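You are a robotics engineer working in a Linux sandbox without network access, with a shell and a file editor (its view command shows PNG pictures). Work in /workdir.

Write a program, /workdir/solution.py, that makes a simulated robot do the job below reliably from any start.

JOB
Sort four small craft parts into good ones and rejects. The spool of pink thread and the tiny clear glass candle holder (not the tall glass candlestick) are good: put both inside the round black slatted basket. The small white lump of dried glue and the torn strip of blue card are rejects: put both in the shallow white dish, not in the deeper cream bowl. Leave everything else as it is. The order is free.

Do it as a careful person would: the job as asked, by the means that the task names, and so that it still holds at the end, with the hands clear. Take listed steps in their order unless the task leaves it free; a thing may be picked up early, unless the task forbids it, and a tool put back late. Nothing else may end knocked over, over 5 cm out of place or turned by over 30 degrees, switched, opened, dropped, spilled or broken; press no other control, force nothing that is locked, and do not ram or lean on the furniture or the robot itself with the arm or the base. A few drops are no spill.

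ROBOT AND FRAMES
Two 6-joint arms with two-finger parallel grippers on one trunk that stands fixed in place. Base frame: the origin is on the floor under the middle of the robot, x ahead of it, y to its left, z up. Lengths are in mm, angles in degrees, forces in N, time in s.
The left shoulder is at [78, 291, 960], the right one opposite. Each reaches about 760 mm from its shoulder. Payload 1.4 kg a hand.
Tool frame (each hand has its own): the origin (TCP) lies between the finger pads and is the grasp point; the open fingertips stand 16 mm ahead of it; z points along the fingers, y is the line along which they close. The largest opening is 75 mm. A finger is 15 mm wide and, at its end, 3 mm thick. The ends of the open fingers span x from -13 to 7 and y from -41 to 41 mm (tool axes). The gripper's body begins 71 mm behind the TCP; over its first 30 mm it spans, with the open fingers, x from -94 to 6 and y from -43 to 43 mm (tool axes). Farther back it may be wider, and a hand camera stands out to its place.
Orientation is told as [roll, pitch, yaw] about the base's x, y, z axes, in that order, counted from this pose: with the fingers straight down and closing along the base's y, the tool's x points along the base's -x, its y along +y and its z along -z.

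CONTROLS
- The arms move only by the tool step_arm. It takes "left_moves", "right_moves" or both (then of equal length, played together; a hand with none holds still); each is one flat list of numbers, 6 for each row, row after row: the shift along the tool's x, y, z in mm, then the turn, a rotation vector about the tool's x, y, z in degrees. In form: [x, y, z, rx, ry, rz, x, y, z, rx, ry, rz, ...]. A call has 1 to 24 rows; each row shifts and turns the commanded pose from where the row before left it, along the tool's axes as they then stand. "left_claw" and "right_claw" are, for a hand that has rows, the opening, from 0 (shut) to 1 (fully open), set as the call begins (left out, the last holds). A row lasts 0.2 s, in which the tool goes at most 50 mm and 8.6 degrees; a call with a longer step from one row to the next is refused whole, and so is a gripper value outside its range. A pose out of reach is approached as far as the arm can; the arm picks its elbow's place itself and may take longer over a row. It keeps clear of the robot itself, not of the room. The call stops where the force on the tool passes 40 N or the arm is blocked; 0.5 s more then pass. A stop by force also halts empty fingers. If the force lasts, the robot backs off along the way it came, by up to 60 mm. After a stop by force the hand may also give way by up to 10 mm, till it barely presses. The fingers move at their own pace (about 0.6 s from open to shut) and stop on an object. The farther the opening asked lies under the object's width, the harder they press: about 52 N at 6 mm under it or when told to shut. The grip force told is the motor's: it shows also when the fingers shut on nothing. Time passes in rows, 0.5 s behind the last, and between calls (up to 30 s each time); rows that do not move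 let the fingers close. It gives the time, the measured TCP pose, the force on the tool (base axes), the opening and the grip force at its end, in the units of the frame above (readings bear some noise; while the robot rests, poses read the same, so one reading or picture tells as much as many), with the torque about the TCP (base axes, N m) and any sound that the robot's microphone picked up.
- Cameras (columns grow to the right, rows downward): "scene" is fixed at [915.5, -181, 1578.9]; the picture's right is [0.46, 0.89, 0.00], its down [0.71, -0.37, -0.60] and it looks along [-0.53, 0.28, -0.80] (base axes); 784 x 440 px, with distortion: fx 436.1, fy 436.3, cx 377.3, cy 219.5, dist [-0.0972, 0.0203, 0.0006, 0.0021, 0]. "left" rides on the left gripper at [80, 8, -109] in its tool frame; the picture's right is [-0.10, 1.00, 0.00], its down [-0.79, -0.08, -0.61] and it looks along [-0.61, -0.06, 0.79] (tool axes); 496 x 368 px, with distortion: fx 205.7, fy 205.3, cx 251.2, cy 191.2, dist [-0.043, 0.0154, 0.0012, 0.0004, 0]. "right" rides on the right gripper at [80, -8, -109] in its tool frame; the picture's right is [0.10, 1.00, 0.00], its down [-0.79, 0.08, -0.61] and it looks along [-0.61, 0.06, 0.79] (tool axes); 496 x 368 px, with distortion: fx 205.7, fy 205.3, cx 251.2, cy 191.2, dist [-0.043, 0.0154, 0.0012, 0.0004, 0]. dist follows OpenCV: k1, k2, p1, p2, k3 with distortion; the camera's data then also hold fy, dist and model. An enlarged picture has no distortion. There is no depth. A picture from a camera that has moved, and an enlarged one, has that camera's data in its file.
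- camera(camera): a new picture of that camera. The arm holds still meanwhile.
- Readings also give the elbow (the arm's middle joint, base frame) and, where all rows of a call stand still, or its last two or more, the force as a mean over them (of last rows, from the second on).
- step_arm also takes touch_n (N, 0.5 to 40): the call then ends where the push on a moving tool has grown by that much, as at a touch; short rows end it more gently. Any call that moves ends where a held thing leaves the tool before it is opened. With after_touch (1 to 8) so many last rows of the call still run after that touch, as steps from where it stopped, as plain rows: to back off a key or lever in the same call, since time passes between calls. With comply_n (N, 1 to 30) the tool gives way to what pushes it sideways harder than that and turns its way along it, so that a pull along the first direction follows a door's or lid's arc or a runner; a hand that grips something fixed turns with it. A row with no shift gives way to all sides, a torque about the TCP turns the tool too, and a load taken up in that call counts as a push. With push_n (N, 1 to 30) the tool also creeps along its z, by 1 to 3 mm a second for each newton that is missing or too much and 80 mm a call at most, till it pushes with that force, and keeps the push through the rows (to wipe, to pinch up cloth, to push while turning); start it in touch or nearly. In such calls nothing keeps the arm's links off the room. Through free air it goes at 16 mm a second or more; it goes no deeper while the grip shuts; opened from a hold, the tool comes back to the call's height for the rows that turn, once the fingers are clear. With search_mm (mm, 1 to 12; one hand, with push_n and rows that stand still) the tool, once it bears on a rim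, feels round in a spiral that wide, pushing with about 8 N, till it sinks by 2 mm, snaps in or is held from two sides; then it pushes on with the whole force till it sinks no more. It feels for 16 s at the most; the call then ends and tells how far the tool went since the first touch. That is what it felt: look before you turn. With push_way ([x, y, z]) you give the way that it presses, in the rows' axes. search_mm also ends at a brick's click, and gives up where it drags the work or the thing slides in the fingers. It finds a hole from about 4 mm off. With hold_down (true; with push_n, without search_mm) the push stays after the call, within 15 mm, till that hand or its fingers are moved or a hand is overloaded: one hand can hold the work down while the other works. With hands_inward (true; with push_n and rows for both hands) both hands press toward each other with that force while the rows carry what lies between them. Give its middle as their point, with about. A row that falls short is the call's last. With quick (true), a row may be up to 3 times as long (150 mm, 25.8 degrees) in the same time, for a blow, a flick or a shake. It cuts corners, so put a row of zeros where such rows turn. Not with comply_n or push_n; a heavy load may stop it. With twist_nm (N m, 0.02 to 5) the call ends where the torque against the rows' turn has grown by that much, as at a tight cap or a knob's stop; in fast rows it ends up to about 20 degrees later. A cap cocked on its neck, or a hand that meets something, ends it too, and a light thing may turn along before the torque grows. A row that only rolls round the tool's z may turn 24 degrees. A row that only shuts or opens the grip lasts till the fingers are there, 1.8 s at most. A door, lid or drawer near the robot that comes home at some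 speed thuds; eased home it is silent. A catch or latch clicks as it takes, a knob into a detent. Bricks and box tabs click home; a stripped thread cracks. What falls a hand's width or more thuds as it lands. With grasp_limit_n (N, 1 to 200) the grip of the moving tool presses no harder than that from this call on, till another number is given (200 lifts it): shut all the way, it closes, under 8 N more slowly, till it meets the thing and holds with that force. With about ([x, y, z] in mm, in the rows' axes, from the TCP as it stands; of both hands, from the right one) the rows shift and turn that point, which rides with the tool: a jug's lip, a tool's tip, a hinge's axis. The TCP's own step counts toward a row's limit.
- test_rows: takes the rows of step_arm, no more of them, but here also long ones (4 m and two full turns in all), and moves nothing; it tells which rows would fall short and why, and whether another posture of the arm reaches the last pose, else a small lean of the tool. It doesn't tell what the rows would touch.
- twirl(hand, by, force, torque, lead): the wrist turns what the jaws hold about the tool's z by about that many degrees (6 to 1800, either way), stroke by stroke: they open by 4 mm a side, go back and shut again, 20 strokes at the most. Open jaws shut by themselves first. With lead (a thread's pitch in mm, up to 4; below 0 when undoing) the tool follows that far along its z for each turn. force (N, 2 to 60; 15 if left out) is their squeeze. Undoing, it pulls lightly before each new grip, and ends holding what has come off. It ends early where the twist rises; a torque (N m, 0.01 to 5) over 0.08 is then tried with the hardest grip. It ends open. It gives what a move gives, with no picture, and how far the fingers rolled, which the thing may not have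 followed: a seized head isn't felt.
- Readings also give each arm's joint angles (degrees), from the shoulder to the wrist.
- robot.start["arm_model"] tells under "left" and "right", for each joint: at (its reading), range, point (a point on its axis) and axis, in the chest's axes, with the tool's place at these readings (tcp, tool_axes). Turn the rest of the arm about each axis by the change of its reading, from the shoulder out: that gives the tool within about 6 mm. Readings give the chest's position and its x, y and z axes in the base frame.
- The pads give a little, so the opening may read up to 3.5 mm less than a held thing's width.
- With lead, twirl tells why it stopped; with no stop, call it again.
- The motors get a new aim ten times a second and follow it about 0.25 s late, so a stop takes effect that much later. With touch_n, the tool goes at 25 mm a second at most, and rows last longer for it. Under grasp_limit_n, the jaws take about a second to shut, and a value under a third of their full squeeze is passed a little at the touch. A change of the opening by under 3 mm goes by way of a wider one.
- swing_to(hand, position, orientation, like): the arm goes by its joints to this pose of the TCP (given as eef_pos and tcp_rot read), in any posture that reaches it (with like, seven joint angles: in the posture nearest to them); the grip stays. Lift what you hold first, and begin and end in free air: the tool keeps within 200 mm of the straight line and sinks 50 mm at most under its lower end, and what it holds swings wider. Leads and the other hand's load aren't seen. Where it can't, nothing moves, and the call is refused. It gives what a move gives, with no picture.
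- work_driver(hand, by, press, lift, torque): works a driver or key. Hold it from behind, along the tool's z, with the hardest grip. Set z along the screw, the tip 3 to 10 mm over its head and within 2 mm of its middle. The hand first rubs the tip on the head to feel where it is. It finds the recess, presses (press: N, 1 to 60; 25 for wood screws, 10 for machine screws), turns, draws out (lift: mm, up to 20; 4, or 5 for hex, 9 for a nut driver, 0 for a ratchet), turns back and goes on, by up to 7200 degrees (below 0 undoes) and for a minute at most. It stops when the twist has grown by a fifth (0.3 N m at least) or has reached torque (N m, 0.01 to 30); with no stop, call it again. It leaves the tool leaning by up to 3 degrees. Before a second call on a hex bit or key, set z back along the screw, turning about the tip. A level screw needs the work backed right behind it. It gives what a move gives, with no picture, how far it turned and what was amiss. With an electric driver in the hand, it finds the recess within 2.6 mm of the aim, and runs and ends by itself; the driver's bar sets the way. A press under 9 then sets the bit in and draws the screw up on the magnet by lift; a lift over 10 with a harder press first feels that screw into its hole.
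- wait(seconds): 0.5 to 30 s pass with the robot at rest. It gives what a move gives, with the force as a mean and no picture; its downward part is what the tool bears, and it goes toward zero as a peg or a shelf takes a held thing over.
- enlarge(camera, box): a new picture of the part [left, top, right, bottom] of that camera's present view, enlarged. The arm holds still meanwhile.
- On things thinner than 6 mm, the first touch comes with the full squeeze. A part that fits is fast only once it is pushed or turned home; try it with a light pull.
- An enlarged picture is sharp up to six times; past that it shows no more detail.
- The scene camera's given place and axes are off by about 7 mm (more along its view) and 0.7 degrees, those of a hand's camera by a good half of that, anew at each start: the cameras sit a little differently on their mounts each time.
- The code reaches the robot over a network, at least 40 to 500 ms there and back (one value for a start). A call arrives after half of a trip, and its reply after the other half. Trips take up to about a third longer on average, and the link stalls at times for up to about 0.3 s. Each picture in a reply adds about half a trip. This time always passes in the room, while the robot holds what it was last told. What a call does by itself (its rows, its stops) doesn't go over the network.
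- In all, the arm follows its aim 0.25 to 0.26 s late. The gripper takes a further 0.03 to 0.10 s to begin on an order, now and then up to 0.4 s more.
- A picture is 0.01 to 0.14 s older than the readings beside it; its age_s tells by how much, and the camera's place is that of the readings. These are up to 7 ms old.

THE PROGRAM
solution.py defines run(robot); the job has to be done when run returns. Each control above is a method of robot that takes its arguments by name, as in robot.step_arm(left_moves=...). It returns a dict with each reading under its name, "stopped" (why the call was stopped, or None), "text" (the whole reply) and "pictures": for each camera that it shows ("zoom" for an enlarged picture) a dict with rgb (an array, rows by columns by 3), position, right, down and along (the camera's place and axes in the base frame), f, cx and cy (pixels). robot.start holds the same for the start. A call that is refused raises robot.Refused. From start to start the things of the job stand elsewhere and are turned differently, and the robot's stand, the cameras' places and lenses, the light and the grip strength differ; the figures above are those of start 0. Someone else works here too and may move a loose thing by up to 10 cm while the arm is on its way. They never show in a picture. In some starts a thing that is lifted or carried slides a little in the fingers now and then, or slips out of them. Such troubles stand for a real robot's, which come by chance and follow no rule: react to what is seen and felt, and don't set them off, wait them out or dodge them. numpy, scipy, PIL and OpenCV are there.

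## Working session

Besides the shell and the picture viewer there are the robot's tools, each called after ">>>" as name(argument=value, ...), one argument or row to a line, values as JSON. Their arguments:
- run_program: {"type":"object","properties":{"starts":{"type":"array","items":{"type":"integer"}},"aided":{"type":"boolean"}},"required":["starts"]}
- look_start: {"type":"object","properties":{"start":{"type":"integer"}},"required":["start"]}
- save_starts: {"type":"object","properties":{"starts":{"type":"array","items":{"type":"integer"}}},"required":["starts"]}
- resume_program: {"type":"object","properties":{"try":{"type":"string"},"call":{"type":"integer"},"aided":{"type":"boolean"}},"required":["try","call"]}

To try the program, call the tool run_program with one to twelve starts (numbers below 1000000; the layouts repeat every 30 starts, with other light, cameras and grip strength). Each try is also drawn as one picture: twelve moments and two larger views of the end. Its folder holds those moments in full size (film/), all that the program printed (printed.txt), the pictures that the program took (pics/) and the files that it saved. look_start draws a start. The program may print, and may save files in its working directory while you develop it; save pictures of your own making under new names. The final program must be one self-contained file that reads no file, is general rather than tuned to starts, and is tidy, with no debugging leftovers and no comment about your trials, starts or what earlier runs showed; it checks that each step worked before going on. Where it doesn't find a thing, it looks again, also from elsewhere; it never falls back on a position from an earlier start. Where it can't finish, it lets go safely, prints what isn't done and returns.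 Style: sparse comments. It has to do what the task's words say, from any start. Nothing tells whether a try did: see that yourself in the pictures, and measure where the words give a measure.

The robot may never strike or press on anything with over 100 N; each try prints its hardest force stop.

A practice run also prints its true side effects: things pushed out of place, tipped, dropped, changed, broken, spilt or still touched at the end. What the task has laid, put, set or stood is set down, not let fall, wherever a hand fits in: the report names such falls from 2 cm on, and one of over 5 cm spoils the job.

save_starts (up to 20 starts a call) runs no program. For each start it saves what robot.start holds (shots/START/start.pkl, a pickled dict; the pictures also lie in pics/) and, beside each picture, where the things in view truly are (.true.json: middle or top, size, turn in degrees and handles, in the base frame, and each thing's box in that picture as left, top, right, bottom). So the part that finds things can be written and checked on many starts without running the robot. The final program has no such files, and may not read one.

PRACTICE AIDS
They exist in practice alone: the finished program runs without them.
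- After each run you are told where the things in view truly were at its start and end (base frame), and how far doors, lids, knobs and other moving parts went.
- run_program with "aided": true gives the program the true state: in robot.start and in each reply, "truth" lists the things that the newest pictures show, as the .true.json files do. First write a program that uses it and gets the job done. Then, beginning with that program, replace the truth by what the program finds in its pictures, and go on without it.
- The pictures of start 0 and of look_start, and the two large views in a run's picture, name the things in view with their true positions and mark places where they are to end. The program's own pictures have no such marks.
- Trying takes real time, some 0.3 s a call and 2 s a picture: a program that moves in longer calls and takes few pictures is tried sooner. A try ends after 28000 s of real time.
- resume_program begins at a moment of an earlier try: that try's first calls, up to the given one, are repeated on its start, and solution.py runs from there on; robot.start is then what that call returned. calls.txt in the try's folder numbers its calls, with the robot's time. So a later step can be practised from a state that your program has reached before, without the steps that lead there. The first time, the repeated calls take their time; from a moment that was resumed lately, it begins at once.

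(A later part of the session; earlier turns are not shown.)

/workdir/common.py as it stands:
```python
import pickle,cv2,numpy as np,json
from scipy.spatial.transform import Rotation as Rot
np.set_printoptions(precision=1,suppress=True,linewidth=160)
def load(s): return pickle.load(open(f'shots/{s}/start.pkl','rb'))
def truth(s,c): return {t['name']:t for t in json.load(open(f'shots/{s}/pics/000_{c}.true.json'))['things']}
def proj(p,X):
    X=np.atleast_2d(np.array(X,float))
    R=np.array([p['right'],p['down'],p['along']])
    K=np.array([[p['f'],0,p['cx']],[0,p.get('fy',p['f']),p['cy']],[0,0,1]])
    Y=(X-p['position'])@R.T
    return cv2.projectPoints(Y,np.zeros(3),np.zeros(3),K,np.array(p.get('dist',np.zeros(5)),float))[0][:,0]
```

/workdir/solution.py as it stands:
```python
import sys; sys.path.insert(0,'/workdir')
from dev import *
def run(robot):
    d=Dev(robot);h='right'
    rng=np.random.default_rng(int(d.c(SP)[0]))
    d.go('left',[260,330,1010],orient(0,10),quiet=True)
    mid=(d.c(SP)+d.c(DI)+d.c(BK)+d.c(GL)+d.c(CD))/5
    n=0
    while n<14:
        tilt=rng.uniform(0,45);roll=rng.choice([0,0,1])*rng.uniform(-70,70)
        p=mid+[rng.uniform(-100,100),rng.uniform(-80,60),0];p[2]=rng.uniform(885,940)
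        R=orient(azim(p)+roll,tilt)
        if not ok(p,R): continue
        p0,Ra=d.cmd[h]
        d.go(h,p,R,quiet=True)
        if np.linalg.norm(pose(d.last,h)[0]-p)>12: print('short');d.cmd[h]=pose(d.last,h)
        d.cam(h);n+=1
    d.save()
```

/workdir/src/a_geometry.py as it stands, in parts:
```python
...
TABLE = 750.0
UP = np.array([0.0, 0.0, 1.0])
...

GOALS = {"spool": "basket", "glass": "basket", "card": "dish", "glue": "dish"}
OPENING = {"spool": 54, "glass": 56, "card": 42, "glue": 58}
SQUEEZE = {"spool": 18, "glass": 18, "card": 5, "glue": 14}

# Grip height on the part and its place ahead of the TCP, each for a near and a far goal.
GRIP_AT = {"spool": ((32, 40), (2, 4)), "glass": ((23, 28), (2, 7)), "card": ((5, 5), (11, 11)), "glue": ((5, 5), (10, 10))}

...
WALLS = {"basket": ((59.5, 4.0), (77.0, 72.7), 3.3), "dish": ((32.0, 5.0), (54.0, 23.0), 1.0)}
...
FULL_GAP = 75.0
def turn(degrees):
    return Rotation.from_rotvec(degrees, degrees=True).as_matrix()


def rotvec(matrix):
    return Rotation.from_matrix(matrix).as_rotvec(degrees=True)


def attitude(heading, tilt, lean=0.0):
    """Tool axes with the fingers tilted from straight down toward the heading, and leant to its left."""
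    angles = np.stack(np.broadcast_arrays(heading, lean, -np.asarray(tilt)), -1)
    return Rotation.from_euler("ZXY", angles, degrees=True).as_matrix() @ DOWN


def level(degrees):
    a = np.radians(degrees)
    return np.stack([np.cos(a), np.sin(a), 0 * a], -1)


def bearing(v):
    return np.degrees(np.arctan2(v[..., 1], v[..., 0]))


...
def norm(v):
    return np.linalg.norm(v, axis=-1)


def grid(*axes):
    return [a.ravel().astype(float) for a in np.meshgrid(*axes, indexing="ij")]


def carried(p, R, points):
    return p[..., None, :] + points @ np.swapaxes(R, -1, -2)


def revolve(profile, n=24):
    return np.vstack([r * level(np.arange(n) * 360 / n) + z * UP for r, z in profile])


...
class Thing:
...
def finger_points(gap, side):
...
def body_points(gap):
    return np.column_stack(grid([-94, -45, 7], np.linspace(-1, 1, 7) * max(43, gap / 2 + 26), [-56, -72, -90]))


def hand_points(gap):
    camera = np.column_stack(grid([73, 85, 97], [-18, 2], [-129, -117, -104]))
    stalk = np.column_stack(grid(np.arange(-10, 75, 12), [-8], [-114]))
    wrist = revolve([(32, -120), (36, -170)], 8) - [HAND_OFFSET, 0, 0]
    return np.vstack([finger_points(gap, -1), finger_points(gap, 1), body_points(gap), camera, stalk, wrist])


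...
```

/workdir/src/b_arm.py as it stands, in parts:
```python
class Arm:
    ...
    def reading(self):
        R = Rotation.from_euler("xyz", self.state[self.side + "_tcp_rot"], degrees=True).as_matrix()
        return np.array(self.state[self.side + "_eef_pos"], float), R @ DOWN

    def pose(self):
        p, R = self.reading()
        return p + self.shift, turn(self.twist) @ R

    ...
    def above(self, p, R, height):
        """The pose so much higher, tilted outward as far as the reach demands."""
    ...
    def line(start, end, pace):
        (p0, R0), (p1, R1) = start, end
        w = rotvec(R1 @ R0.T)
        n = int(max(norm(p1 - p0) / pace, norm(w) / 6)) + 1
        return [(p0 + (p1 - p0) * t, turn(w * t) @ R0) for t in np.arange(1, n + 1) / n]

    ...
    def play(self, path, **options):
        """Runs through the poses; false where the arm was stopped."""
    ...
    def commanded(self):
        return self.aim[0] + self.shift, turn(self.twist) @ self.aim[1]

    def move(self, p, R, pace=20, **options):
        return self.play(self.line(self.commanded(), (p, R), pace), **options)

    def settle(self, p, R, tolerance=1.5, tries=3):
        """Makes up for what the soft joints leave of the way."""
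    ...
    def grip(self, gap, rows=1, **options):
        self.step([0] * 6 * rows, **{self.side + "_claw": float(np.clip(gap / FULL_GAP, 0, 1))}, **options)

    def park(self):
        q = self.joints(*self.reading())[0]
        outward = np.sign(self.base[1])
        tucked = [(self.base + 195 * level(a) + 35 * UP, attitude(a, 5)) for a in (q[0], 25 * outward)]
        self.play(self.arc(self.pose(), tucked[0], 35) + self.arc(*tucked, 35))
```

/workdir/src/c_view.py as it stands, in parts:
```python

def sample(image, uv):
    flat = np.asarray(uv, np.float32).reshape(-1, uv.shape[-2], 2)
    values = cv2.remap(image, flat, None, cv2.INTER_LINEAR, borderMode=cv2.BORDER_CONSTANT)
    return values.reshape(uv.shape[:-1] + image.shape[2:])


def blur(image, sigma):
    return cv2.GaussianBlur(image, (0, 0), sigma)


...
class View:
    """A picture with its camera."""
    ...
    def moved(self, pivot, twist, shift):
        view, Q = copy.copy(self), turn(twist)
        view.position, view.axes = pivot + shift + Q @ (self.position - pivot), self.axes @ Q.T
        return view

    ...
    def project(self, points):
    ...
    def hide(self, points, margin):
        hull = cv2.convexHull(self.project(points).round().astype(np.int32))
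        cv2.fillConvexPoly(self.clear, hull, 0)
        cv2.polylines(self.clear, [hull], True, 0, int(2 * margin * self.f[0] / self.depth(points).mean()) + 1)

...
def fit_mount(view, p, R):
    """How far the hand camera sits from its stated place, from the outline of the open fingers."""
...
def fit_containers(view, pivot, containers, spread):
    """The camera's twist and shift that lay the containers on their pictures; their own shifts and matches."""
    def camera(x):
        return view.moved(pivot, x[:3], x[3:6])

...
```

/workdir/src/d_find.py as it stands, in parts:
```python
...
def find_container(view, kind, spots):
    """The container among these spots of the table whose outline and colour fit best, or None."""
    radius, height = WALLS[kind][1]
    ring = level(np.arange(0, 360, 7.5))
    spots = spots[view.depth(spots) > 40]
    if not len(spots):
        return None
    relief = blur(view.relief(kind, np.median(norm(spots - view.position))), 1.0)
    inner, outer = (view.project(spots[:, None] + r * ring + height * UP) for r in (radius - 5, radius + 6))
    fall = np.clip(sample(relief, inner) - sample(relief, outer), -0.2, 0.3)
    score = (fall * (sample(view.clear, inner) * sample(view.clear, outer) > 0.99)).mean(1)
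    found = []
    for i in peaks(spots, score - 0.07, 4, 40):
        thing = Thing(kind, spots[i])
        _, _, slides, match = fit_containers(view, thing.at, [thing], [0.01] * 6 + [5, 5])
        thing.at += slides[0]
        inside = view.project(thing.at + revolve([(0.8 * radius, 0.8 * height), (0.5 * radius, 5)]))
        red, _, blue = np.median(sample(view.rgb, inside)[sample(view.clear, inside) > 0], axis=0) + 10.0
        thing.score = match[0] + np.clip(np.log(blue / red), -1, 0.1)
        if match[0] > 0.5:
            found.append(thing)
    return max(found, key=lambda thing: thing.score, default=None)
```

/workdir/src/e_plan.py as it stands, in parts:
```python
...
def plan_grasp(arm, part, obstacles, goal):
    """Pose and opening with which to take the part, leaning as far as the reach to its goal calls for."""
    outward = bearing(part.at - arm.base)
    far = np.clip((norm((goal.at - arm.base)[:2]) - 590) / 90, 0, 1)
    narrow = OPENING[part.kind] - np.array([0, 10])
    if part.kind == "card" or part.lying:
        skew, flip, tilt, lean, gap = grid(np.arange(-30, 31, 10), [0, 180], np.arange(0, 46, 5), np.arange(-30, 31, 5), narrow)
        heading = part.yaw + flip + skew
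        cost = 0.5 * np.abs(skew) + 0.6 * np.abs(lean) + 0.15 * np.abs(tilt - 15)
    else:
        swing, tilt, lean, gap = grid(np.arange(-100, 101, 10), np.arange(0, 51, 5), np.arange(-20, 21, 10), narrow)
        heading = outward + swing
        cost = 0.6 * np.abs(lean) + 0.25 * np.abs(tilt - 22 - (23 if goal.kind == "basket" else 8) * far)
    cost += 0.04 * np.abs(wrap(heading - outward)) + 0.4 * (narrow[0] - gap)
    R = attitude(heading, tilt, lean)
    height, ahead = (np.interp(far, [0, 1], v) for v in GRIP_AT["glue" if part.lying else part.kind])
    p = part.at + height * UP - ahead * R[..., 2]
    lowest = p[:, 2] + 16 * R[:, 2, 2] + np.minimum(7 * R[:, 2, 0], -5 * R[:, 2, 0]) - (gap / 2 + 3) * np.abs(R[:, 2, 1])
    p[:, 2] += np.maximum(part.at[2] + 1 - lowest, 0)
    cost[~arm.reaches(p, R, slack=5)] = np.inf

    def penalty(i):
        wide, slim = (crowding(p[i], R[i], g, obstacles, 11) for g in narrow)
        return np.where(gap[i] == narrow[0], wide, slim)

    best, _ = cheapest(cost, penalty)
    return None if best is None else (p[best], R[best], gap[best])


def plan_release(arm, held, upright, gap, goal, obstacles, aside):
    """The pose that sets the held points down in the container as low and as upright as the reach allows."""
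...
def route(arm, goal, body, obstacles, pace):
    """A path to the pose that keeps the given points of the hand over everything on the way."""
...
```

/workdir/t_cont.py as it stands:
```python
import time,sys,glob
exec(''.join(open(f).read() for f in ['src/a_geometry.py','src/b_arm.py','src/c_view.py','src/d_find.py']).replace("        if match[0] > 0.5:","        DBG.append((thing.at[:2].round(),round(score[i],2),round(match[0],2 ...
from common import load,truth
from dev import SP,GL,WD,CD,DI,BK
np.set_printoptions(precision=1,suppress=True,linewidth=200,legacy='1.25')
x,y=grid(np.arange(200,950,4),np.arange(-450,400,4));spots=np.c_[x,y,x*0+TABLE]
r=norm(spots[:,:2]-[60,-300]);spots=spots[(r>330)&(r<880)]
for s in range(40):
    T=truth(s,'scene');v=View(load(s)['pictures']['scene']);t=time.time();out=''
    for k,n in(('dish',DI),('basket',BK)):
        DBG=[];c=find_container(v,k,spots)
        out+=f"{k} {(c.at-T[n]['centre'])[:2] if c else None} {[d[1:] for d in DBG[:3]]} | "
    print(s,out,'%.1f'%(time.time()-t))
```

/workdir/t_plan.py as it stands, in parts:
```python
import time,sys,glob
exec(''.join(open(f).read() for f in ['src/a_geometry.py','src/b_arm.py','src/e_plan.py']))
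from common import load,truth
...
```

```bash
cd /workdir && python3 - <<'EOF'
s=open('src/d_find.py').read()
i=s.index('        inside = view.project(thing.at');j=s.index('    return max(found')
s=s[:i]+'''        thing.score = match[0] + 2 * score[i]
        if kind == "dish":
            inside = view.project(thing.at + revolve([(45, 15), (25, 5)]))
            red, _, blue = np.median(sample(view.rgb, inside)[sample(view.clear, inside) > 0], axis=0) + 10.0
            thing.score += np.log(blue / 200) + 2 * min(np.log(blue / red), -0.15)
        if match[0] > 0.7:
            found.append(thing)
'''+s[j:]
open('src/d_find.py','w').write(s)
EOF
sed -i 's/if match\[0\] > 0.5:/if match[0] > 0.7:/g' t_cont.py; sed -i 's/for d in DBG\[:3\]\]/for d in DBG if d[2]>.7]/' t_cont.py; python3 t_cont.py | cut -c1-150
```

```text
0 dish [ 8.6 -4.1] [(0.3, 1.0, 0.96)] | basket [ 8.  -4.1] [(0.3, 0.98, 1.57)] |  0.9
1 dish [ -0.  -16.3] [(0.3, 1.0, 1.16)] | basket [ -0.1 -17.4] [(0.27, 0.99, 1.53), (0.13, 0.99, 1.26)] |  0.8
2 dish [-3.9 -9.7] [(0.3, 1.0, 1.2)] | basket [-2.7 -4.4] [(0.27, 0.92, 1.46)] |  0.8
3 dish [8.  2.7] [(0.3, 1.0, 1.05)] | basket [8.  1.7] [(0.3, 0.98, 1.57)] |  0.9
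4 dish [7.3 3.1] [(0.3, 1.0, 1.03)] | basket [2.6 4.5] [(0.3, 0.93, 1.53)] |  0.8
5 dish [ 3.9 -5.1] [(0.3, 1.0, 1.06), (0.3, 0.78, 0.52)] | basket [ 0.7 -3. ] [(0.25, 0.98, 1.49)] |  0.8
6 dish [9.9 5.6] [(0.3, 1.0, 1.1)] | basket [9.1 6.6] [(0.24, 0.88, 1.37)] |  0.8
7 dish [-4.8 28.2] [(0.3, 1.0, 1.04)] | basket [-4.2 23. ] [(0.28, 0.99, 1.55)] |  0.9
8 dish [10.2  3.3] [(0.3, 1.0, 0.99)] | basket [12.3  4.1] [(0.3, 1.0, 1.6)] |  0.8
9 dish [-14.7  -3. ] [(0.3, 1.0, 0.8), (0.2, 0.86, -0.57)] | basket [-15.8  -3.6] [(0.25, 0.93, 1.42)] |  0.8
10 dish [-17.2  10.2] [(0.3, 1.0, 0.89)] | basket [-10.3   6.8] [(0.3, 0.99, 1.59)] |  0.9
11 dish [-10.1 -17.2] [(0.3, 1.0, 0.96)] | basket [ -8.3 -13.5] [(0.3, 1.0, 1.6)] |  0.8
12 dish [-4.   0.5] [(0.3, 1.0, 1.2), (0.3, 0.72, 0.61)] | basket [-4.6  0.9] [(0.25, 0.96, 1.45)] |  0.8
13 dish [7.5 4.9] [(0.3, 1.0, 1.14), (0.3, 0.86, 0.56)] | basket [4.9 4.9] [(0.29, 0.98, 1.56)] |  0.7
14 dish [3.4 0.3] [(0.3, 1.0, 1.08)] | basket [ 3.6 -1.3] [(0.3, 0.99, 1.59)] |  0.9
15 dish [-11.2  -1.2] [(0.29, 1.0, 0.95)] | basket [-6.9  0.6] [(0.26, 0.91, 1.44)] |  0.9
16 dish [-15.8 -18.6] [(0.3, 1.0, 0.99)] | basket [-11.5 -16.9] [(0.3, 0.96, 1.56)] |  0.9
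17 dish [-12.6   4.4] [(0.3, 1.0, 0.96), (0.16, 0.87, -0.79)] | basket [-8.8  0.9] [(0.21, 0.95, 1.36), (0.16, 0.96, 1.28)] |  0.9
18 dish [ 3.  -6.6] [(0.3, 1.0, 1.04)] | basket [ 1.8 -2.3] [(0.27, 0.94, 1.49)] |  0.8
19 dish [ 246.3 -179.2] [(0.22, 0.9, -0.64)] | basket [-4.7 -6.1] [(0.26, 0.99, 1.51)] |  0.9
20 dish [ -7.2 -10.5] [(0.28, 1.0, 1.02), (0.17, 0.89, -0.73)] | basket [ -5.1 -12.1] [(0.24, 0.89, 1.38)] |  0.9
21 dish [ 6.5 -1.7] [(0.3, 1.0, 1.0)] | basket [11.8 -0.7] [(0.3, 0.96, 1.56)] |  0.8
22 dish [10.  -6.2] [(0.28, 1.0, 0.95)] | basket [ 7.3 -5.7] [(0.3, 0.98, 1.58)] |  0.9
23 dish [-12.2  -5.2] [(0.27, 0.94, 0.94)] | basket [-8.3 -2.7] [(0.26, 0.95, 1.47)] |  0.9
24 dish [10.4 -7.7] [(0.3, 1.0, 1.02)] | basket [ 7.3 -5.6] [(0.3, 0.97, 1.57)] |  0.9
25 dish [ 14.4 -33.4] [(0.3, 1.0, 1.1), (0.3, 1.0, 0.7)] | basket [  9.9 -26.2] [(0.25, 0.98, 1.48)] |  0.9
26 dish [-4.6  2.9] [(0.3, 1.0, 1.29)] | basket [-4.2  1.3] [(0.25, 0.92, 1.42)] |  0.8
27 dish [-0.3 16.6] [(0.3, 1.0, 1.11)] | basket [ 0.7 16.1] [(0.27, 0.89, 1.42)] |  0.8
28 dish [-2.4  2.1] [(0.3, 1.0, 0.92)] | basket [-2.8  4.5] [(0.27, 0.98, 1.52)] |  1.0
29 dish [-0.8 -2.2] [(0.3, 1.0, 0.94)] | basket [-2.6  0.3] [(0.26, 0.99, 1.51)] |  0.9
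30 dish [  3.6 -16.6] [(0.3, 1.0, 1.2), (0.3, 0.87, 0.57)] | basket [  2.7 -15.8] [(0.25, 0.97, 1.47)] |  0.9
31 dish [-8.6  7. ] [(0.3, 1.0, 1.01), (0.15, 0.83, -0.93)] | basket [-7.3  2.7] [(0.23, 0.82, 1.27)] |  0.8
32 dish [-17.2   9.4] [(0.3, 1.0, 1.34)] | basket [-11.    2.2] [(0.25, 0.96, 1.47)] |  0.8
33 dish [-9.3 -3.5] [(0.3, 1.0, 1.0)] | basket [-7.6 -4.2] [(0.3, 0.98, 1.58)] |  0.8
34 dish [ -9.4 -11.6] [(0.3, 1.0, 1.24), (0.3, 0.72, 0.55)] | basket [-10.5 -13.6] [(0.23, 0.99, 1.46), (0.18, 0.99, 1.36)] |  0.8
35 dish [ 0.4 14.8] [(0.3, 1.0, 0.86)] | basket [4.  9.8] [(0.3, 1.0, 1.6)] |  0.8
36 dish [-12.   12.3] [(0.3, 1.0, 1.0), (0.14, 0.81, -0.93)] | basket [-10.6  10.4] [(0.23, 0.85, 1.31)] |  0.8
37 dish [-11.    7.7] [(0.3, 1.0, 1.17), (0.3, 0.72, 0.48)] | basket [-8.2  4.9] [(0.24, 0.92, 1.39)] |  0.8
38 dish [-13.6   4. ] [(0.3, 1.0, 1.07), (0.3, 0.74, 0.4)] | basket [-9.1  5.4] [(0.27, 1.0, 1.54)] |  0.8
39 dish [ 8.2 14.9] [(0.3, 1.0, 1.1)] | basket [ 7. 15.] [(0.28, 0.94, 1.51)] |  0.8
```

```bash
cd /workdir && python3 - <<'EOF'
s=open('src/d_find.py').read()
s=s.replace("if match[0] > 0.7:","if match[0] > 0.7 and thing.score > 0.3:")
open('src/d_find.py','w').write(s)
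s=open('src/e_plan.py').read()
s=s.replace('''    R = attitude(heading, tilt, lean)
''','''    R = attitude(heading, tilt, lean)
    change = norm(rotvec(R @ arm.pose()[1].T))
    cost += np.minimum(0.3 * change, 3)
''')
open('src/e_plan.py','w').write(s)
s=open('src/a_geometry.py').read()
s=s.replace('GOALS = {"spool": "basket", "glass": "basket", "card": "dish", "glue": "dish"}','GOALS = {"glue": "dish", "card": "dish", "spool": "basket", "glass": "basket"}')
s=s.replace('''
# Grip height''','''WIDTH = {"spool": (21, 46), "glass": (22, 36), "card": (3, 26), "glue": (12, 44)}

# Grip height''')
open('src/a_geometry.py','w').write(s)
EOF
cat > src/f_job.py <<'EOF'


class Job:
    def __init__(self, robot):
        self.robot, self.arm = robot, Arm(robot, "right")
        self.things, self.sorted = {}, set()
        self.mounts, self.registered = [], False
        self.load = None
        x, y = grid(np.arange(150, 950, 4), np.arange(-500, 450, 4))
        self.spots = np.column_stack([x, y, TABLE + 0 * x])

    def within(self, centre, radius):
        return self.spots[norm((self.spots - centre)[:, :2]) < radius]

    def obstacles(self, but=None):
        return [thing for thing in self.things.values() if thing is not but]

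    def travel(self, p, R):
        body = hand_points(self.arm.gap) if self.load is None else np.vstack([hand_points(self.arm.gap), self.load])
        pace = 35 if self.load is None else 20
        return self.arm.play(route(self.arm, (p, R), body, self.obstacles(), pace))

    def survey(self):
        whole = View(self.robot.camera(camera="scene")["pictures"]["scene"])
        for kind, reach in (("dish", 750), ("basket", 850)):
            found = find_container(whole, kind, self.within(self.arm.base, reach))
            if found:
                self.things[kind] = found
        area = self.arm.base * [1, 1, 0] + TABLE * UP + np.vstack([r * level(np.arange(5, 70, 5)) for r in (330, 720)])
        low, high = (np.clip(f(whole.project(area), axis=0), 0, whole.size) for f in (np.min, np.max))
        tile = whole.size / 3.2
        counts = np.ceil((high - low - 25) / (tile - 25)).astype(int)
        for left, top in zip(*grid(*(np.linspace(a, b, n) for a, b, n in zip(low, high - tile, counts)))):
            box = [int(v) for v in (left, top, left + tile[0], top + tile[1])]
            self.spot(View(self.robot.enlarge(camera="scene", box=box)["pictures"]["zoom"]))

    def look(self):
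        """A picture of the hand camera, placed on the map by the containers; this also places the arm."""
        arm = self.arm
        p, R = arm.reading()
        view = View(self.robot.camera(camera="right")["pictures"]["right"])
        if arm.gap > FULL_GAP - 1:
            mount, match = fit_mount(view, p, R)
            if match > 0.7:
                self.mounts.append(mount)
        if self.mounts:
            view.position += R @ np.median(self.mounts, axis=0)
        for points in (finger_points(arm.gap, -1), finger_points(arm.gap, 1), body_points(arm.gap)):
            view.hide(carried(p, R, points), 2)
        if self.load is not None:
            view.hide(carried(p, R, self.load), 6)
        view = view.moved(p, arm.twist, arm.shift)
        containers = [self.things[kind] for kind in WALLS]
        spread = [1.8] * 3 + [3.5] * 3 + [1.5] * 4 if self.registered else [3] * 3 + [14, 14, 6] + [4] * 4
        pivot = arm.pose()[0]
        twist, shift, slides, self.match = fit_containers(view, pivot, containers, spread)
        if self.match.max() > 0.7:
            arm.twist, arm.shift = rotvec(turn(twist) @ turn(arm.twist)), arm.shift + shift
            view = view.moved(pivot, twist, shift)
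            for container, slide in zip(containers, slides):
                container.at += slide
            self.registered |= self.match.min() > 0.7
        return view

    def vantage(self, target, height=150, swing=0):
        heading = bearing(target - self.arm.base) + swing
        p = np.append(target[:2], TABLE) - 0.6 * height * level(heading)
        return self.arm.above(p, attitude(heading, 20), height)

    def pick(self, kind):
        arm, goal = self.arm, self.things[GOALS[kind]]
        looked = None
        for _ in range(5):
            part = self.things.get(kind)
            plan = part and plan_grasp(arm, part, self.obstacles(part), goal)
            if not plan:
                return False
            p, R, gap = plan
            if looked and norm(looked[0] - p) < 20 and norm(rotvec(looked[1] @ R.T)) < 13:
                break
            self.travel(*arm.above(p, R, 70))
            self.spot(self.look(), kind)
            looked = p, R
        else:
            return False
        arm.grip(gap)
        arm.move(*arm.above(p, R, 35), pace=12)
        arm.settle(*arm.above(p, R, 35))
        note("above", self, p + 35 * UP, R)
        arm.play(arm.line(arm.commanded(), (arm.commanded()[0] - 35 * UP, arm.commanded()[1]), 5), touch_n=6)
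        note("down", self, p, R)
        arm.settle(p, R)
        note("settled", self, p, R)
        if kind == "glue" or kind == "card":
            for _ in range(3):
                arm.play(arm.line(arm.commanded(), (arm.commanded()[0] - 3 * UP, arm.commanded()[1]), 5))
                note("press", self, p, R)
            arm.settle(p, R)
            note("settled", self, p, R)
        self.spot(self.look_only(), None)
        arm.grip(0, 6, grasp_limit_n=SQUEEZE[kind])
        note("shut", self, p, R)
        p, R = arm.pose()
        self.upright = R
        self.load = (self.things.pop(kind).points() - p) @ R
        arm.move(*arm.above(p, R, 45), pace=8)
        note("lifted", self, p + 45 * UP, R)
        if not WIDTH[kind][0] < arm.gap < WIDTH[kind][1]:
            self.load = None
            arm.grip(FULL_GAP, 3)
            return False
        return True

    def look_only(self):
        shift, twist = self.arm.shift, self.arm.twist
        view = self.look()
        self.arm.shift, self.arm.twist = shift, twist
        return view

    def place(self, kind):
        arm, goal = self.arm, self.things[GOALS[kind]]
        gap = arm.gap + 12
        aside = 0 if any(GOALS[k] == goal.kind for k in self.sorted) else 21
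        looked = None
        for _ in range(4):
            plan = plan_release(arm, self.load, self.upright, gap, goal, self.obstacles(), aside)
            p, R, fall, _ = plan
            if looked and norm(looked[0] - p) < 20 and norm(rotvec(looked[1] @ R.T)) < 15:
                break
            lift = TABLE + WALLS[goal.kind][1][1] + 30 - carried(p, R, self.load)[:, 2].min()
            self.travel(*arm.above(p, R, lift))
            note("carried", self, p + lift * UP, R)
            if arm.gap < WIDTH[kind][0]:
                self.load = None
                arm.grip(FULL_GAP, 3)
                return False
            self.spot(self.look(), None)
            looked = p, R
        print("fall", round(fall))
        arm.move(*arm.above(p, R, lift), pace=10)
        arm.settle(*arm.above(p, R, lift))
        arm.move(*arm.above(p, R, 12), pace=8)
        arm.settle(*arm.above(p, R, 12))
        note("above", self, p + 12 * UP, R)
        arm.settle(p, R)
        note("set", self, p, R)
        arm.grip(gap, 3)
        note("open", self, p, R)
        p1, R1 = arm.pose()
        self.things[kind] = Thing(kind, carried(p1, R1, self.load).mean(0), bearing(R1[:, 1]) - 90, floor=4)
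        self.load = None
        self.sorted.add(kind)
        arm.move(*arm.above(p, R, lift + 25), pace=10)
        arm.grip(FULL_GAP, 3)
        note("left", self, p + (lift + 25) * UP, R)
        self.spot(self.look(), None)
        return True

    def work(self):
        Arm(self.robot, "left").park()
        self.arm.park()
        self.survey()
        middle = np.mean([self.things[kind].at for kind in WALLS], axis=0)
        self.travel(*self.vantage(middle - 60 * level(bearing(middle - self.arm.base)), 170))
        self.spot(self.look())
        for kind in GOALS:
            for _ in range(3):
                if kind not in self.things:
                    self.travel(*self.vantage(middle - 100 * level(bearing(middle - self.arm.base)), 170))
                    self.spot(self.look())
                if self.pick(kind) and self.place(kind):
                    break
        self.arm.park()


def run(robot):
    Job(robot).work()
EOF
cat > src/z_dev.py <<'EOF'


import pickle, traceback
np.set_printoptions(precision=1, suppress=True, linewidth=220, legacy='1.25')
NAMES = dict(spool='thread spool', glass='small glass candle holder', glue='dried glue wad', card='torn card scrap', dish='trinket dish', basket='round slatted basket')
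TRUTH, VIEWS = {}, []
USE_TRUTH = True


class Spy:
    def __init__(s, robot):
        s.r, s.start, s.Refused, s.n = robot, robot.start, robot.Refused, 0
        s.take(robot.start)

    def take(s, reply):
        for t in reply.get('truth', []):
            old = TRUTH.get(t['name'])
            if old and 'centre' in t and norm(np.array(t['centre']) - old['centre']) > 3 and t['name'] != NAMES.get(getattr(JOB[0], 'kind', None) if JOB else None):
                print('  MOVED', t['name'], old['centre'], t['centre'], 'call', s.n)
            TRUTH[t['name']] = t
        if reply.get('stopped'):
            print('  STOP call', s.n, reply['stopped'])
        return reply

    def __getattr__(s, name):
        def call(**kw):
            s.n += 1
            return s.take(getattr(s.r, name)(**kw))
        return call


JOB = []


def offset(job):
    if not TRUTH: return np.zeros(3)
    d = [(job.things[k].at - TRUTH[NAMES[k]]['centre']) * [1, 1, 0] for k in WALLS if k in job.things and NAMES[k] in TRUTH]
    return min(d, key=norm) if norm(d[0] - d[-1]) > 12 else np.mean(d, 0)


def note(tag, job, p, R):
    a = job.arm; q, Q = a.pose(); st = a.state
    t = TRUTH.get(NAMES[job.kind])
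    tips = carried(q, Q, np.vstack([finger_points(a.gap, 1), finger_points(a.gap, -1)]))[:, 2].min() - TABLE
    print('  %-8s #%d miss' % (tag, job.robot.n), q - p, 'cmd', a.commanded()[0] - q, 'tips %.1f' % tips, 'F', np.array(st['right_wrist_force']), 'gap', a.gap, st['right_grip_force'],
          *(('obj(tool)', (t['centre'] + offset(job) - q) @ Q, 'z', t['centre'][2], 'tilt', t['tilt']) if t else ()))


_spot = getattr(Job, 'spot', None)


def spot(self, view, *args, **kw):
    VIEWS.append(dict(view=dict(view.__dict__), truth=copy.deepcopy(TRUTH), offset=offset(self), args=args, kind=getattr(self, 'kind', None), held=self.load is not None, sorted=set(self.sorted),
                      things={k: (t.at.copy(), t.yaw, t.lying, t.score) for k, t in self.things.items()}, call=self.robot.n, pose=self.arm.pose(), gap=self.arm.gap))
    if not USE_TRUTH:
        return _spot(self, view, *args, **kw)
    for k in GOALS:
        t = TRUTH.get(NAMES[k])
        if t and k not in self.sorted and not (self.load is not None and k == self.kind):
            self.things[k] = Thing(k, t['centre'] + offset(self), t['yaw'] if k == 'card' else 0)


Job.spot = spot
_look, _pick = Job.look, Job.pick


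def look(self, *a, **k):
    v = _look(self, *a, **k)
    print('  look #%d match' % self.robot.n, (self.match * 100).round(), 'twist', self.arm.twist, 'shift', self.arm.shift - offset(self), 'mounts', len(self.mounts))
    return v


def pick(self, kind):
    self.kind = kind
    print('PICK', kind, self.arm.state['time'])
    return _pick(self, kind)


Job.look, Job.pick = look, pick


def run(robot):
    job = Job(Spy(robot)); JOB.append(job)
    try:
        job.work()
    except Exception:
        traceback.print_exc(file=__import__('sys').stdout)
    pickle.dump(VIEWS, open('views.pkl', 'wb'))
    print('\n'.join('.' for _ in range(30)))
EOF
cat > build.py <<'EOF'
import sys,glob
files=sorted(glob.glob('/workdir/src/*.py'))
if 'final' in sys.argv: files=[f for f in files if 'z_dev' not in f]
s=''.join(open(f).read() for f in files)
if 'blind' in sys.argv: s=s.replace('USE_TRUTH = True','USE_TRUTH = False')
open('/workdir/solution.py','w').write(s);compile(s,'s','exec');print(len(s.splitlines()),'lines')
EOF
python3 build.py
```

```text
853 lines
```

>>> run_program(
  starts=[0,4],
  aided=true,
)

```text
start 0: the program ran to its end; ended at 11 s after 4 calls; force stops 0; side effects: none; picture: runs/008_start0/film.png
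truly, at the start (base frame, mm): thread spool middle [414.0, 54.0, 771.0], turned 78.0 degrees; round slatted basket middle [659.0, 2.0, 788.0], turned -45.0 degrees; small glass candle holder middle [361.0, 30.0, 764.0], turned 104.0 degrees; dried glue wad middle [292.0, 131.0, 756.0], turned -29.0 degrees; trinket dish middle [542.0, 111.0, 762.0], turned -141.0 degrees; torn card scrap middle [452.0, -44.0, 759.0], turned 53.0 degrees; ring light middle [514.0, 321.0, 955.0], turned -45.0 degrees; ring light key middle [493.0, 309.0, 772.0], slid to -0.0 (shut 0.0, open 2.0); eraser middle [553.0, -161.0, 756.0], turned -45.0 degrees; wide glue brush middle [624.0, 175.0, 756.0], turned -41.0 degrees; brush water cup middle [596.0, 401.0, 793.0], turned -45.0 degrees
truly, at the end (base frame, mm): thread spool middle [414.0, 54.0, 771.0], turned 78.0 degrees; round slatted basket middle [659.0, 2.0, 788.0], turned -45.0 degrees; small glass candle holder middle [361.0, 30.0, 764.0], turned 104.0 degrees; dried glue wad middle [292.0, 131.0, 756.0], turned -29.0 degrees; trinket dish middle [542.0, 111.0, 762.0], turned -141.0 degrees; torn card scrap middle [452.0, -44.0, 759.0], turned 53.0 degrees; ring light middle [514.0, 321.0, 955.0], turned -45.0 degrees; glued vase middle [255.0, 648.0, 802.0], turned -45.0 degrees; ring light key middle [493.0, 309.0, 772.0], slid to -0.0 (shut 0.0, open 2.0); shallow plastic tub middle [274.0, 668.0, 777.0], turned -28.0 degrees; brush water cup middle [596.0, 401.0, 793.0], turned -45.0 degrees
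truly, parts that move: ring light key slides from 0 (shut) to 2 (open) mm: -0 at the start, -0 to -0 on the way, -0 at the end
Traceback (most recent call last):
  File "solution.py", line 849, in run
    job.work()
    ~~~~~~~~^^
  File "solution.py", line 749, in work
    self.survey()
    ~~~~~~~~~~~^^
  File "solution.py", line 613, in survey
    found = find_container(whole, kind, self.within(self.arm.base, reach))
  File "solution.py", line 473, in find_container
    fall = np.clip(sample(relief, inner) - sample(relief, outer), -0.2, 0.3)
                   ~~~~~~^^^^^^^^^^^^^^^
  File "solution.py", line 276, in sample
    values = cv2.remap(image, flat, None, cv2.INTER_LINEAR, borderMode=cv2.BORDER_CONSTANT)
cv2.error: OpenCV(4.12.0) /io/opencv/modules/imgproc/src/imgwarp.cpp:1713: error: (-215:Assertion failed) dst.cols < SHRT_MAX && dst.rows < SHRT_MAX && src.cols < SHRT_MAX && src.rows < SHRT_MAX in function 'remap'

.
.
.
.
.
.
.
.
.
.
.
.
.
.
.
.
.
.
.
.
.
.
.
.
.
.
.
.
.
.

start 4: the program ran to its end; ended at 14 s after 5 calls; force stops 0; side effects: none; picture: runs/008_start4/film.png
truly, at the start (base frame, mm): thread spool middle [371.0, -30.0, 771.0], turned 83.0 degrees; round slatted basket middle [624.0, -33.0, 788.0], turned -45.0 degrees; small glass candle holder middle [395.0, -80.0, 764.0], turned 160.0 degrees; dried glue wad middle [382.0, 52.0, 756.0], turned -34.0 degrees; trinket dish middle [475.0, 115.0, 762.0], turned -45.0 degrees; torn card scrap middle [503.0, -112.0, 759.0], turned 42.0 degrees; ring light middle [479.0, 286.0, 955.0], turned -45.0 degrees; ring light key middle [457.0, 274.0, 772.0], slid to -0.0 (shut 0.0, open 2.0); eraser middle [518.0, -196.0, 756.0], turned -45.0 degrees; wide glue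 brush middle [589.0, 139.0, 756.0], turned -41.0 degrees
truly, at the end (base frame, mm): thread spool middle [371.0, -30.0, 771.0], turned 83.0 degrees; round slatted basket middle [624.0, -33.0, 788.0], turned -45.0 degrees; small glass candle holder middle [395.0, -80.0, 764.0], turned 160.0 degrees; dried glue wad middle [382.0, 52.0, 756.0], turned -34.0 degrees; trinket dish middle [475.0, 115.0, 762.0], turned -45.0 degrees; torn card scrap middle [503.0, -112.0, 759.0], turned 42.0 degrees; ring light middle [479.0, 286.0, 955.0], turned -45.0 degrees; glued vase middle [219.0, 613.0, 802.0], turned -45.0 degrees; ring light key middle [457.0, 274.0, 772.0], slid to -0.0 (shut 0.0, open 2.0); shallow plastic tub middle [238.0, 633.0, 777.0], turned -28.0 degrees; brush water cup middle [561.0, 366.0, 793.0], turned -45.0 degrees; eraser middle [518.0, -196.0, 756.0], turned -45.0 degrees; glue dish middle [105.0, 719.0, 763.0], turned -26.0 degrees; slim vase middle [622.0, 446.0, 835.0], turned -45.0 degrees; bead pack middle [417.0, 696.0, 754.0], turned -68.0 degrees; candle tin lid middle [529.0, 713.0, 894.0], turned -45.0 degrees
truly, parts that move: ring light key slides from 0 (shut) to 2 (open) mm: -0 at the start, -0 to -0 on the way, -0 at the end
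Traceback (most recent call last):
  File "solution.py", line 849, in run
    job.work()
    ~~~~~~~~^^
  File "solution.py", line 749, in work
    self.survey()
    ~~~~~~~~~~~^^
  File "solution.py", line 613, in survey
    found = find_container(whole, kind, self.within(self.arm.base, reach))
  File "solution.py", line 473, in find_container
    fall = np.clip(sample(relief, inner) - sample(relief, outer), -0.2, 0.3)
                   ~~~~~~^^^^^^^^^^^^^^^
  File "solution.py", line 276, in sample
    values = cv2.remap(image, flat, None, cv2.INTER_LINEAR, borderMode=cv2.BORDER_CONSTANT)
cv2.error: OpenCV(4.12.0) /io/opencv/modules/imgproc/src/imgwarp.cpp:1713: error: (-215:Assertion failed) dst.cols < SHRT_MAX && dst.rows < SHRT_MAX && src.cols < SHRT_MAX && src.rows < SHRT_MAX in function 'remap'

.
.
.
.
.
.
.
.
.
.
.
.
.
.
.
.
.
.
.
.
.
.
.
.
.
.
.
.
.
.
```

```bash
cd /workdir && python3 - <<'EOF'
s=open('src/c_view.py').read()
i=s.index('def sample');j=s.index('def blur')
s=s[:i]+'''def sample(image, uv):
    count = uv.size // 2
    rows = np.zeros((count // 1024 + 1, 1024, 2), np.float32)
    rows.reshape(-1, 2)[:count] = uv.reshape(-1, 2)
    values = cv2.remap(image, rows, None, cv2.INTER_LINEAR, borderMode=cv2.BORDER_CONSTANT)
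    return values.reshape((-1,) + image.shape[2:])[:count].reshape(uv.shape[:-1] + image.shape[2:])


'''+s[j:]
open('src/c_view.py','w').write(s)
s=open('src/z_dev.py').read()
s=s.replace("""    print('\\n'.join('.' for _ in range(30)))\n""","""    print('end')\n""").replace("JOB = []\n","""JOB = []
_LOG = open('dev.txt', 'w')
_print = print


def print(*a):
    _print(*a, file=_LOG, flush=True)
""").replace("traceback.print_exc(file=__import__('sys').stdout)","traceback.print_exc(file=__import__('sys').stdout); print(traceback.format_exc())")
s=s.replace("def run(robot):\n","def run(robot):\n    global _LOG\n    _LOG = open('dev.txt', 'w')\n").replace("_LOG = open('dev.txt', 'w')\n_print","_print")
open('src/z_dev.py','w').write(s)
EOF
python3 build.py
```

```text
862 lines
```

>>> run_program(
  starts=[0,4],
  aided=true,
)

```text
start 0: the program ran to its end; ended at 178 s after 117 calls; force stops 0; side effects: none; picture: runs/009_start0/film.png
truly, at the start (base frame, mm): thread spool middle [414.0, 54.0, 771.0], turned 78.0 degrees; round slatted basket middle [659.0, 2.0, 788.0], turned -45.0 degrees; small glass candle holder middle [361.0, 30.0, 764.0], turned 104.0 degrees; dried glue wad middle [292.0, 131.0, 756.0], turned -29.0 degrees; trinket dish middle [542.0, 111.0, 762.0], turned -141.0 degrees; torn card scrap middle [452.0, -44.0, 759.0], turned 53.0 degrees; ring light middle [514.0, 321.0, 955.0], turned -45.0 degrees; ring light key middle [493.0, 309.0, 772.0], slid to -0.0 (shut 0.0, open 2.0); eraser middle [553.0, -161.0, 756.0], turned -45.0 degrees; wide glue brush middle [624.0, 175.0, 756.0], turned -41.0 degrees; brush water cup middle [596.0, 401.0, 793.0], turned -45.0 degrees
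truly, at the end (base frame, mm): thread spool middle [665.0, 6.0, 775.0], turned 60.0 degrees; round slatted basket middle [659.0, 2.0, 788.0], turned -45.0 degrees; small glass candle holder middle [699.0, 12.0, 768.0], turned 86.0 degrees; dried glue wad middle [548.0, 110.0, 764.0], turned 31.0 degrees; trinket dish middle [542.0, 111.0, 762.0], turned -141.0 degrees; torn card scrap middle [535.0, 117.0, 774.0], turned 63.0 degrees; ring light middle [514.0, 321.0, 955.0], turned -45.0 degrees; glued vase middle [255.0, 648.0, 802.0], turned -45.0 degrees; ring light key middle [493.0, 309.0, 772.0], slid to -0.0 (shut 0.0, open 2.0); shallow plastic tub middle [274.0, 668.0, 777.0], turned -28.0 degrees; brush water cup middle [596.0, 401.0, 793.0], turned -45.0 degrees
truly, parts that move: ring light key slides from 0 (shut) to 2 (open) mm: -0 at the start, -0 to -0 on the way, -0 at the end

start 4: the program ran to its end; ended at 192 s after 125 calls; force stops 0; side effects: none; picture: runs/009_start4/film.png
truly, at the start (base frame, mm): thread spool middle [371.0, -30.0, 771.0], turned 83.0 degrees; round slatted basket middle [624.0, -33.0, 788.0], turned -45.0 degrees; small glass candle holder middle [395.0, -80.0, 764.0], turned 160.0 degrees; dried glue wad middle [382.0, 52.0, 756.0], turned -34.0 degrees; trinket dish middle [475.0, 115.0, 762.0], turned -45.0 degrees; torn card scrap middle [503.0, -112.0, 759.0], turned 42.0 degrees; ring light middle [479.0, 286.0, 955.0], turned -45.0 degrees; ring light key middle [457.0, 274.0, 772.0], slid to -0.0 (shut 0.0, open 2.0); eraser middle [518.0, -196.0, 756.0], turned -45.0 degrees; wide glue brush middle [589.0, 139.0, 756.0], turned -41.0 degrees
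truly, at the end (base frame, mm): thread spool middle [595.0, -26.0, 768.0], turned 95.0 degrees; round slatted basket middle [622.0, -33.0, 788.0], turned -44.0 degrees; small glass candle holder middle [636.0, -23.0, 768.0], turned 159.0 degrees; dried glue wad middle [482.0, 121.0, 764.0], turned -24.0 degrees; trinket dish middle [475.0, 115.0, 762.0], turned -45.0 degrees; torn card scrap middle [484.0, 107.0, 774.0], turned 34.0 degrees; ring light middle [479.0, 286.0, 955.0], turned -45.0 degrees; glued vase middle [219.0, 613.0, 802.0], turned -45.0 degrees; ring light key middle [457.0, 274.0, 772.0], slid to -0.0 (shut 0.0, open 2.0); shallow plastic tub middle [238.0, 633.0, 777.0], turned -28.0 degrees; brush water cup middle [561.0, 366.0, 793.0], turned -45.0 degrees; eraser middle [518.0, -196.0, 756.0], turned -45.0 degrees; glue dish middle [105.0, 719.0, 763.0], turned -26.0 degrees; slim vase middle [622.0, 446.0, 835.0], turned -45.0 degrees; bead pack middle [417.0, 696.0, 754.0], turned -68.0 degrees; candle tin lid middle [529.0, 713.0, 894.0], turned -45.0 degrees
truly, parts that move: ring light key slides from 0 (shut) to 2 (open) mm: -0 at the start, -0 to -0 on the way, -0 at the end
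```

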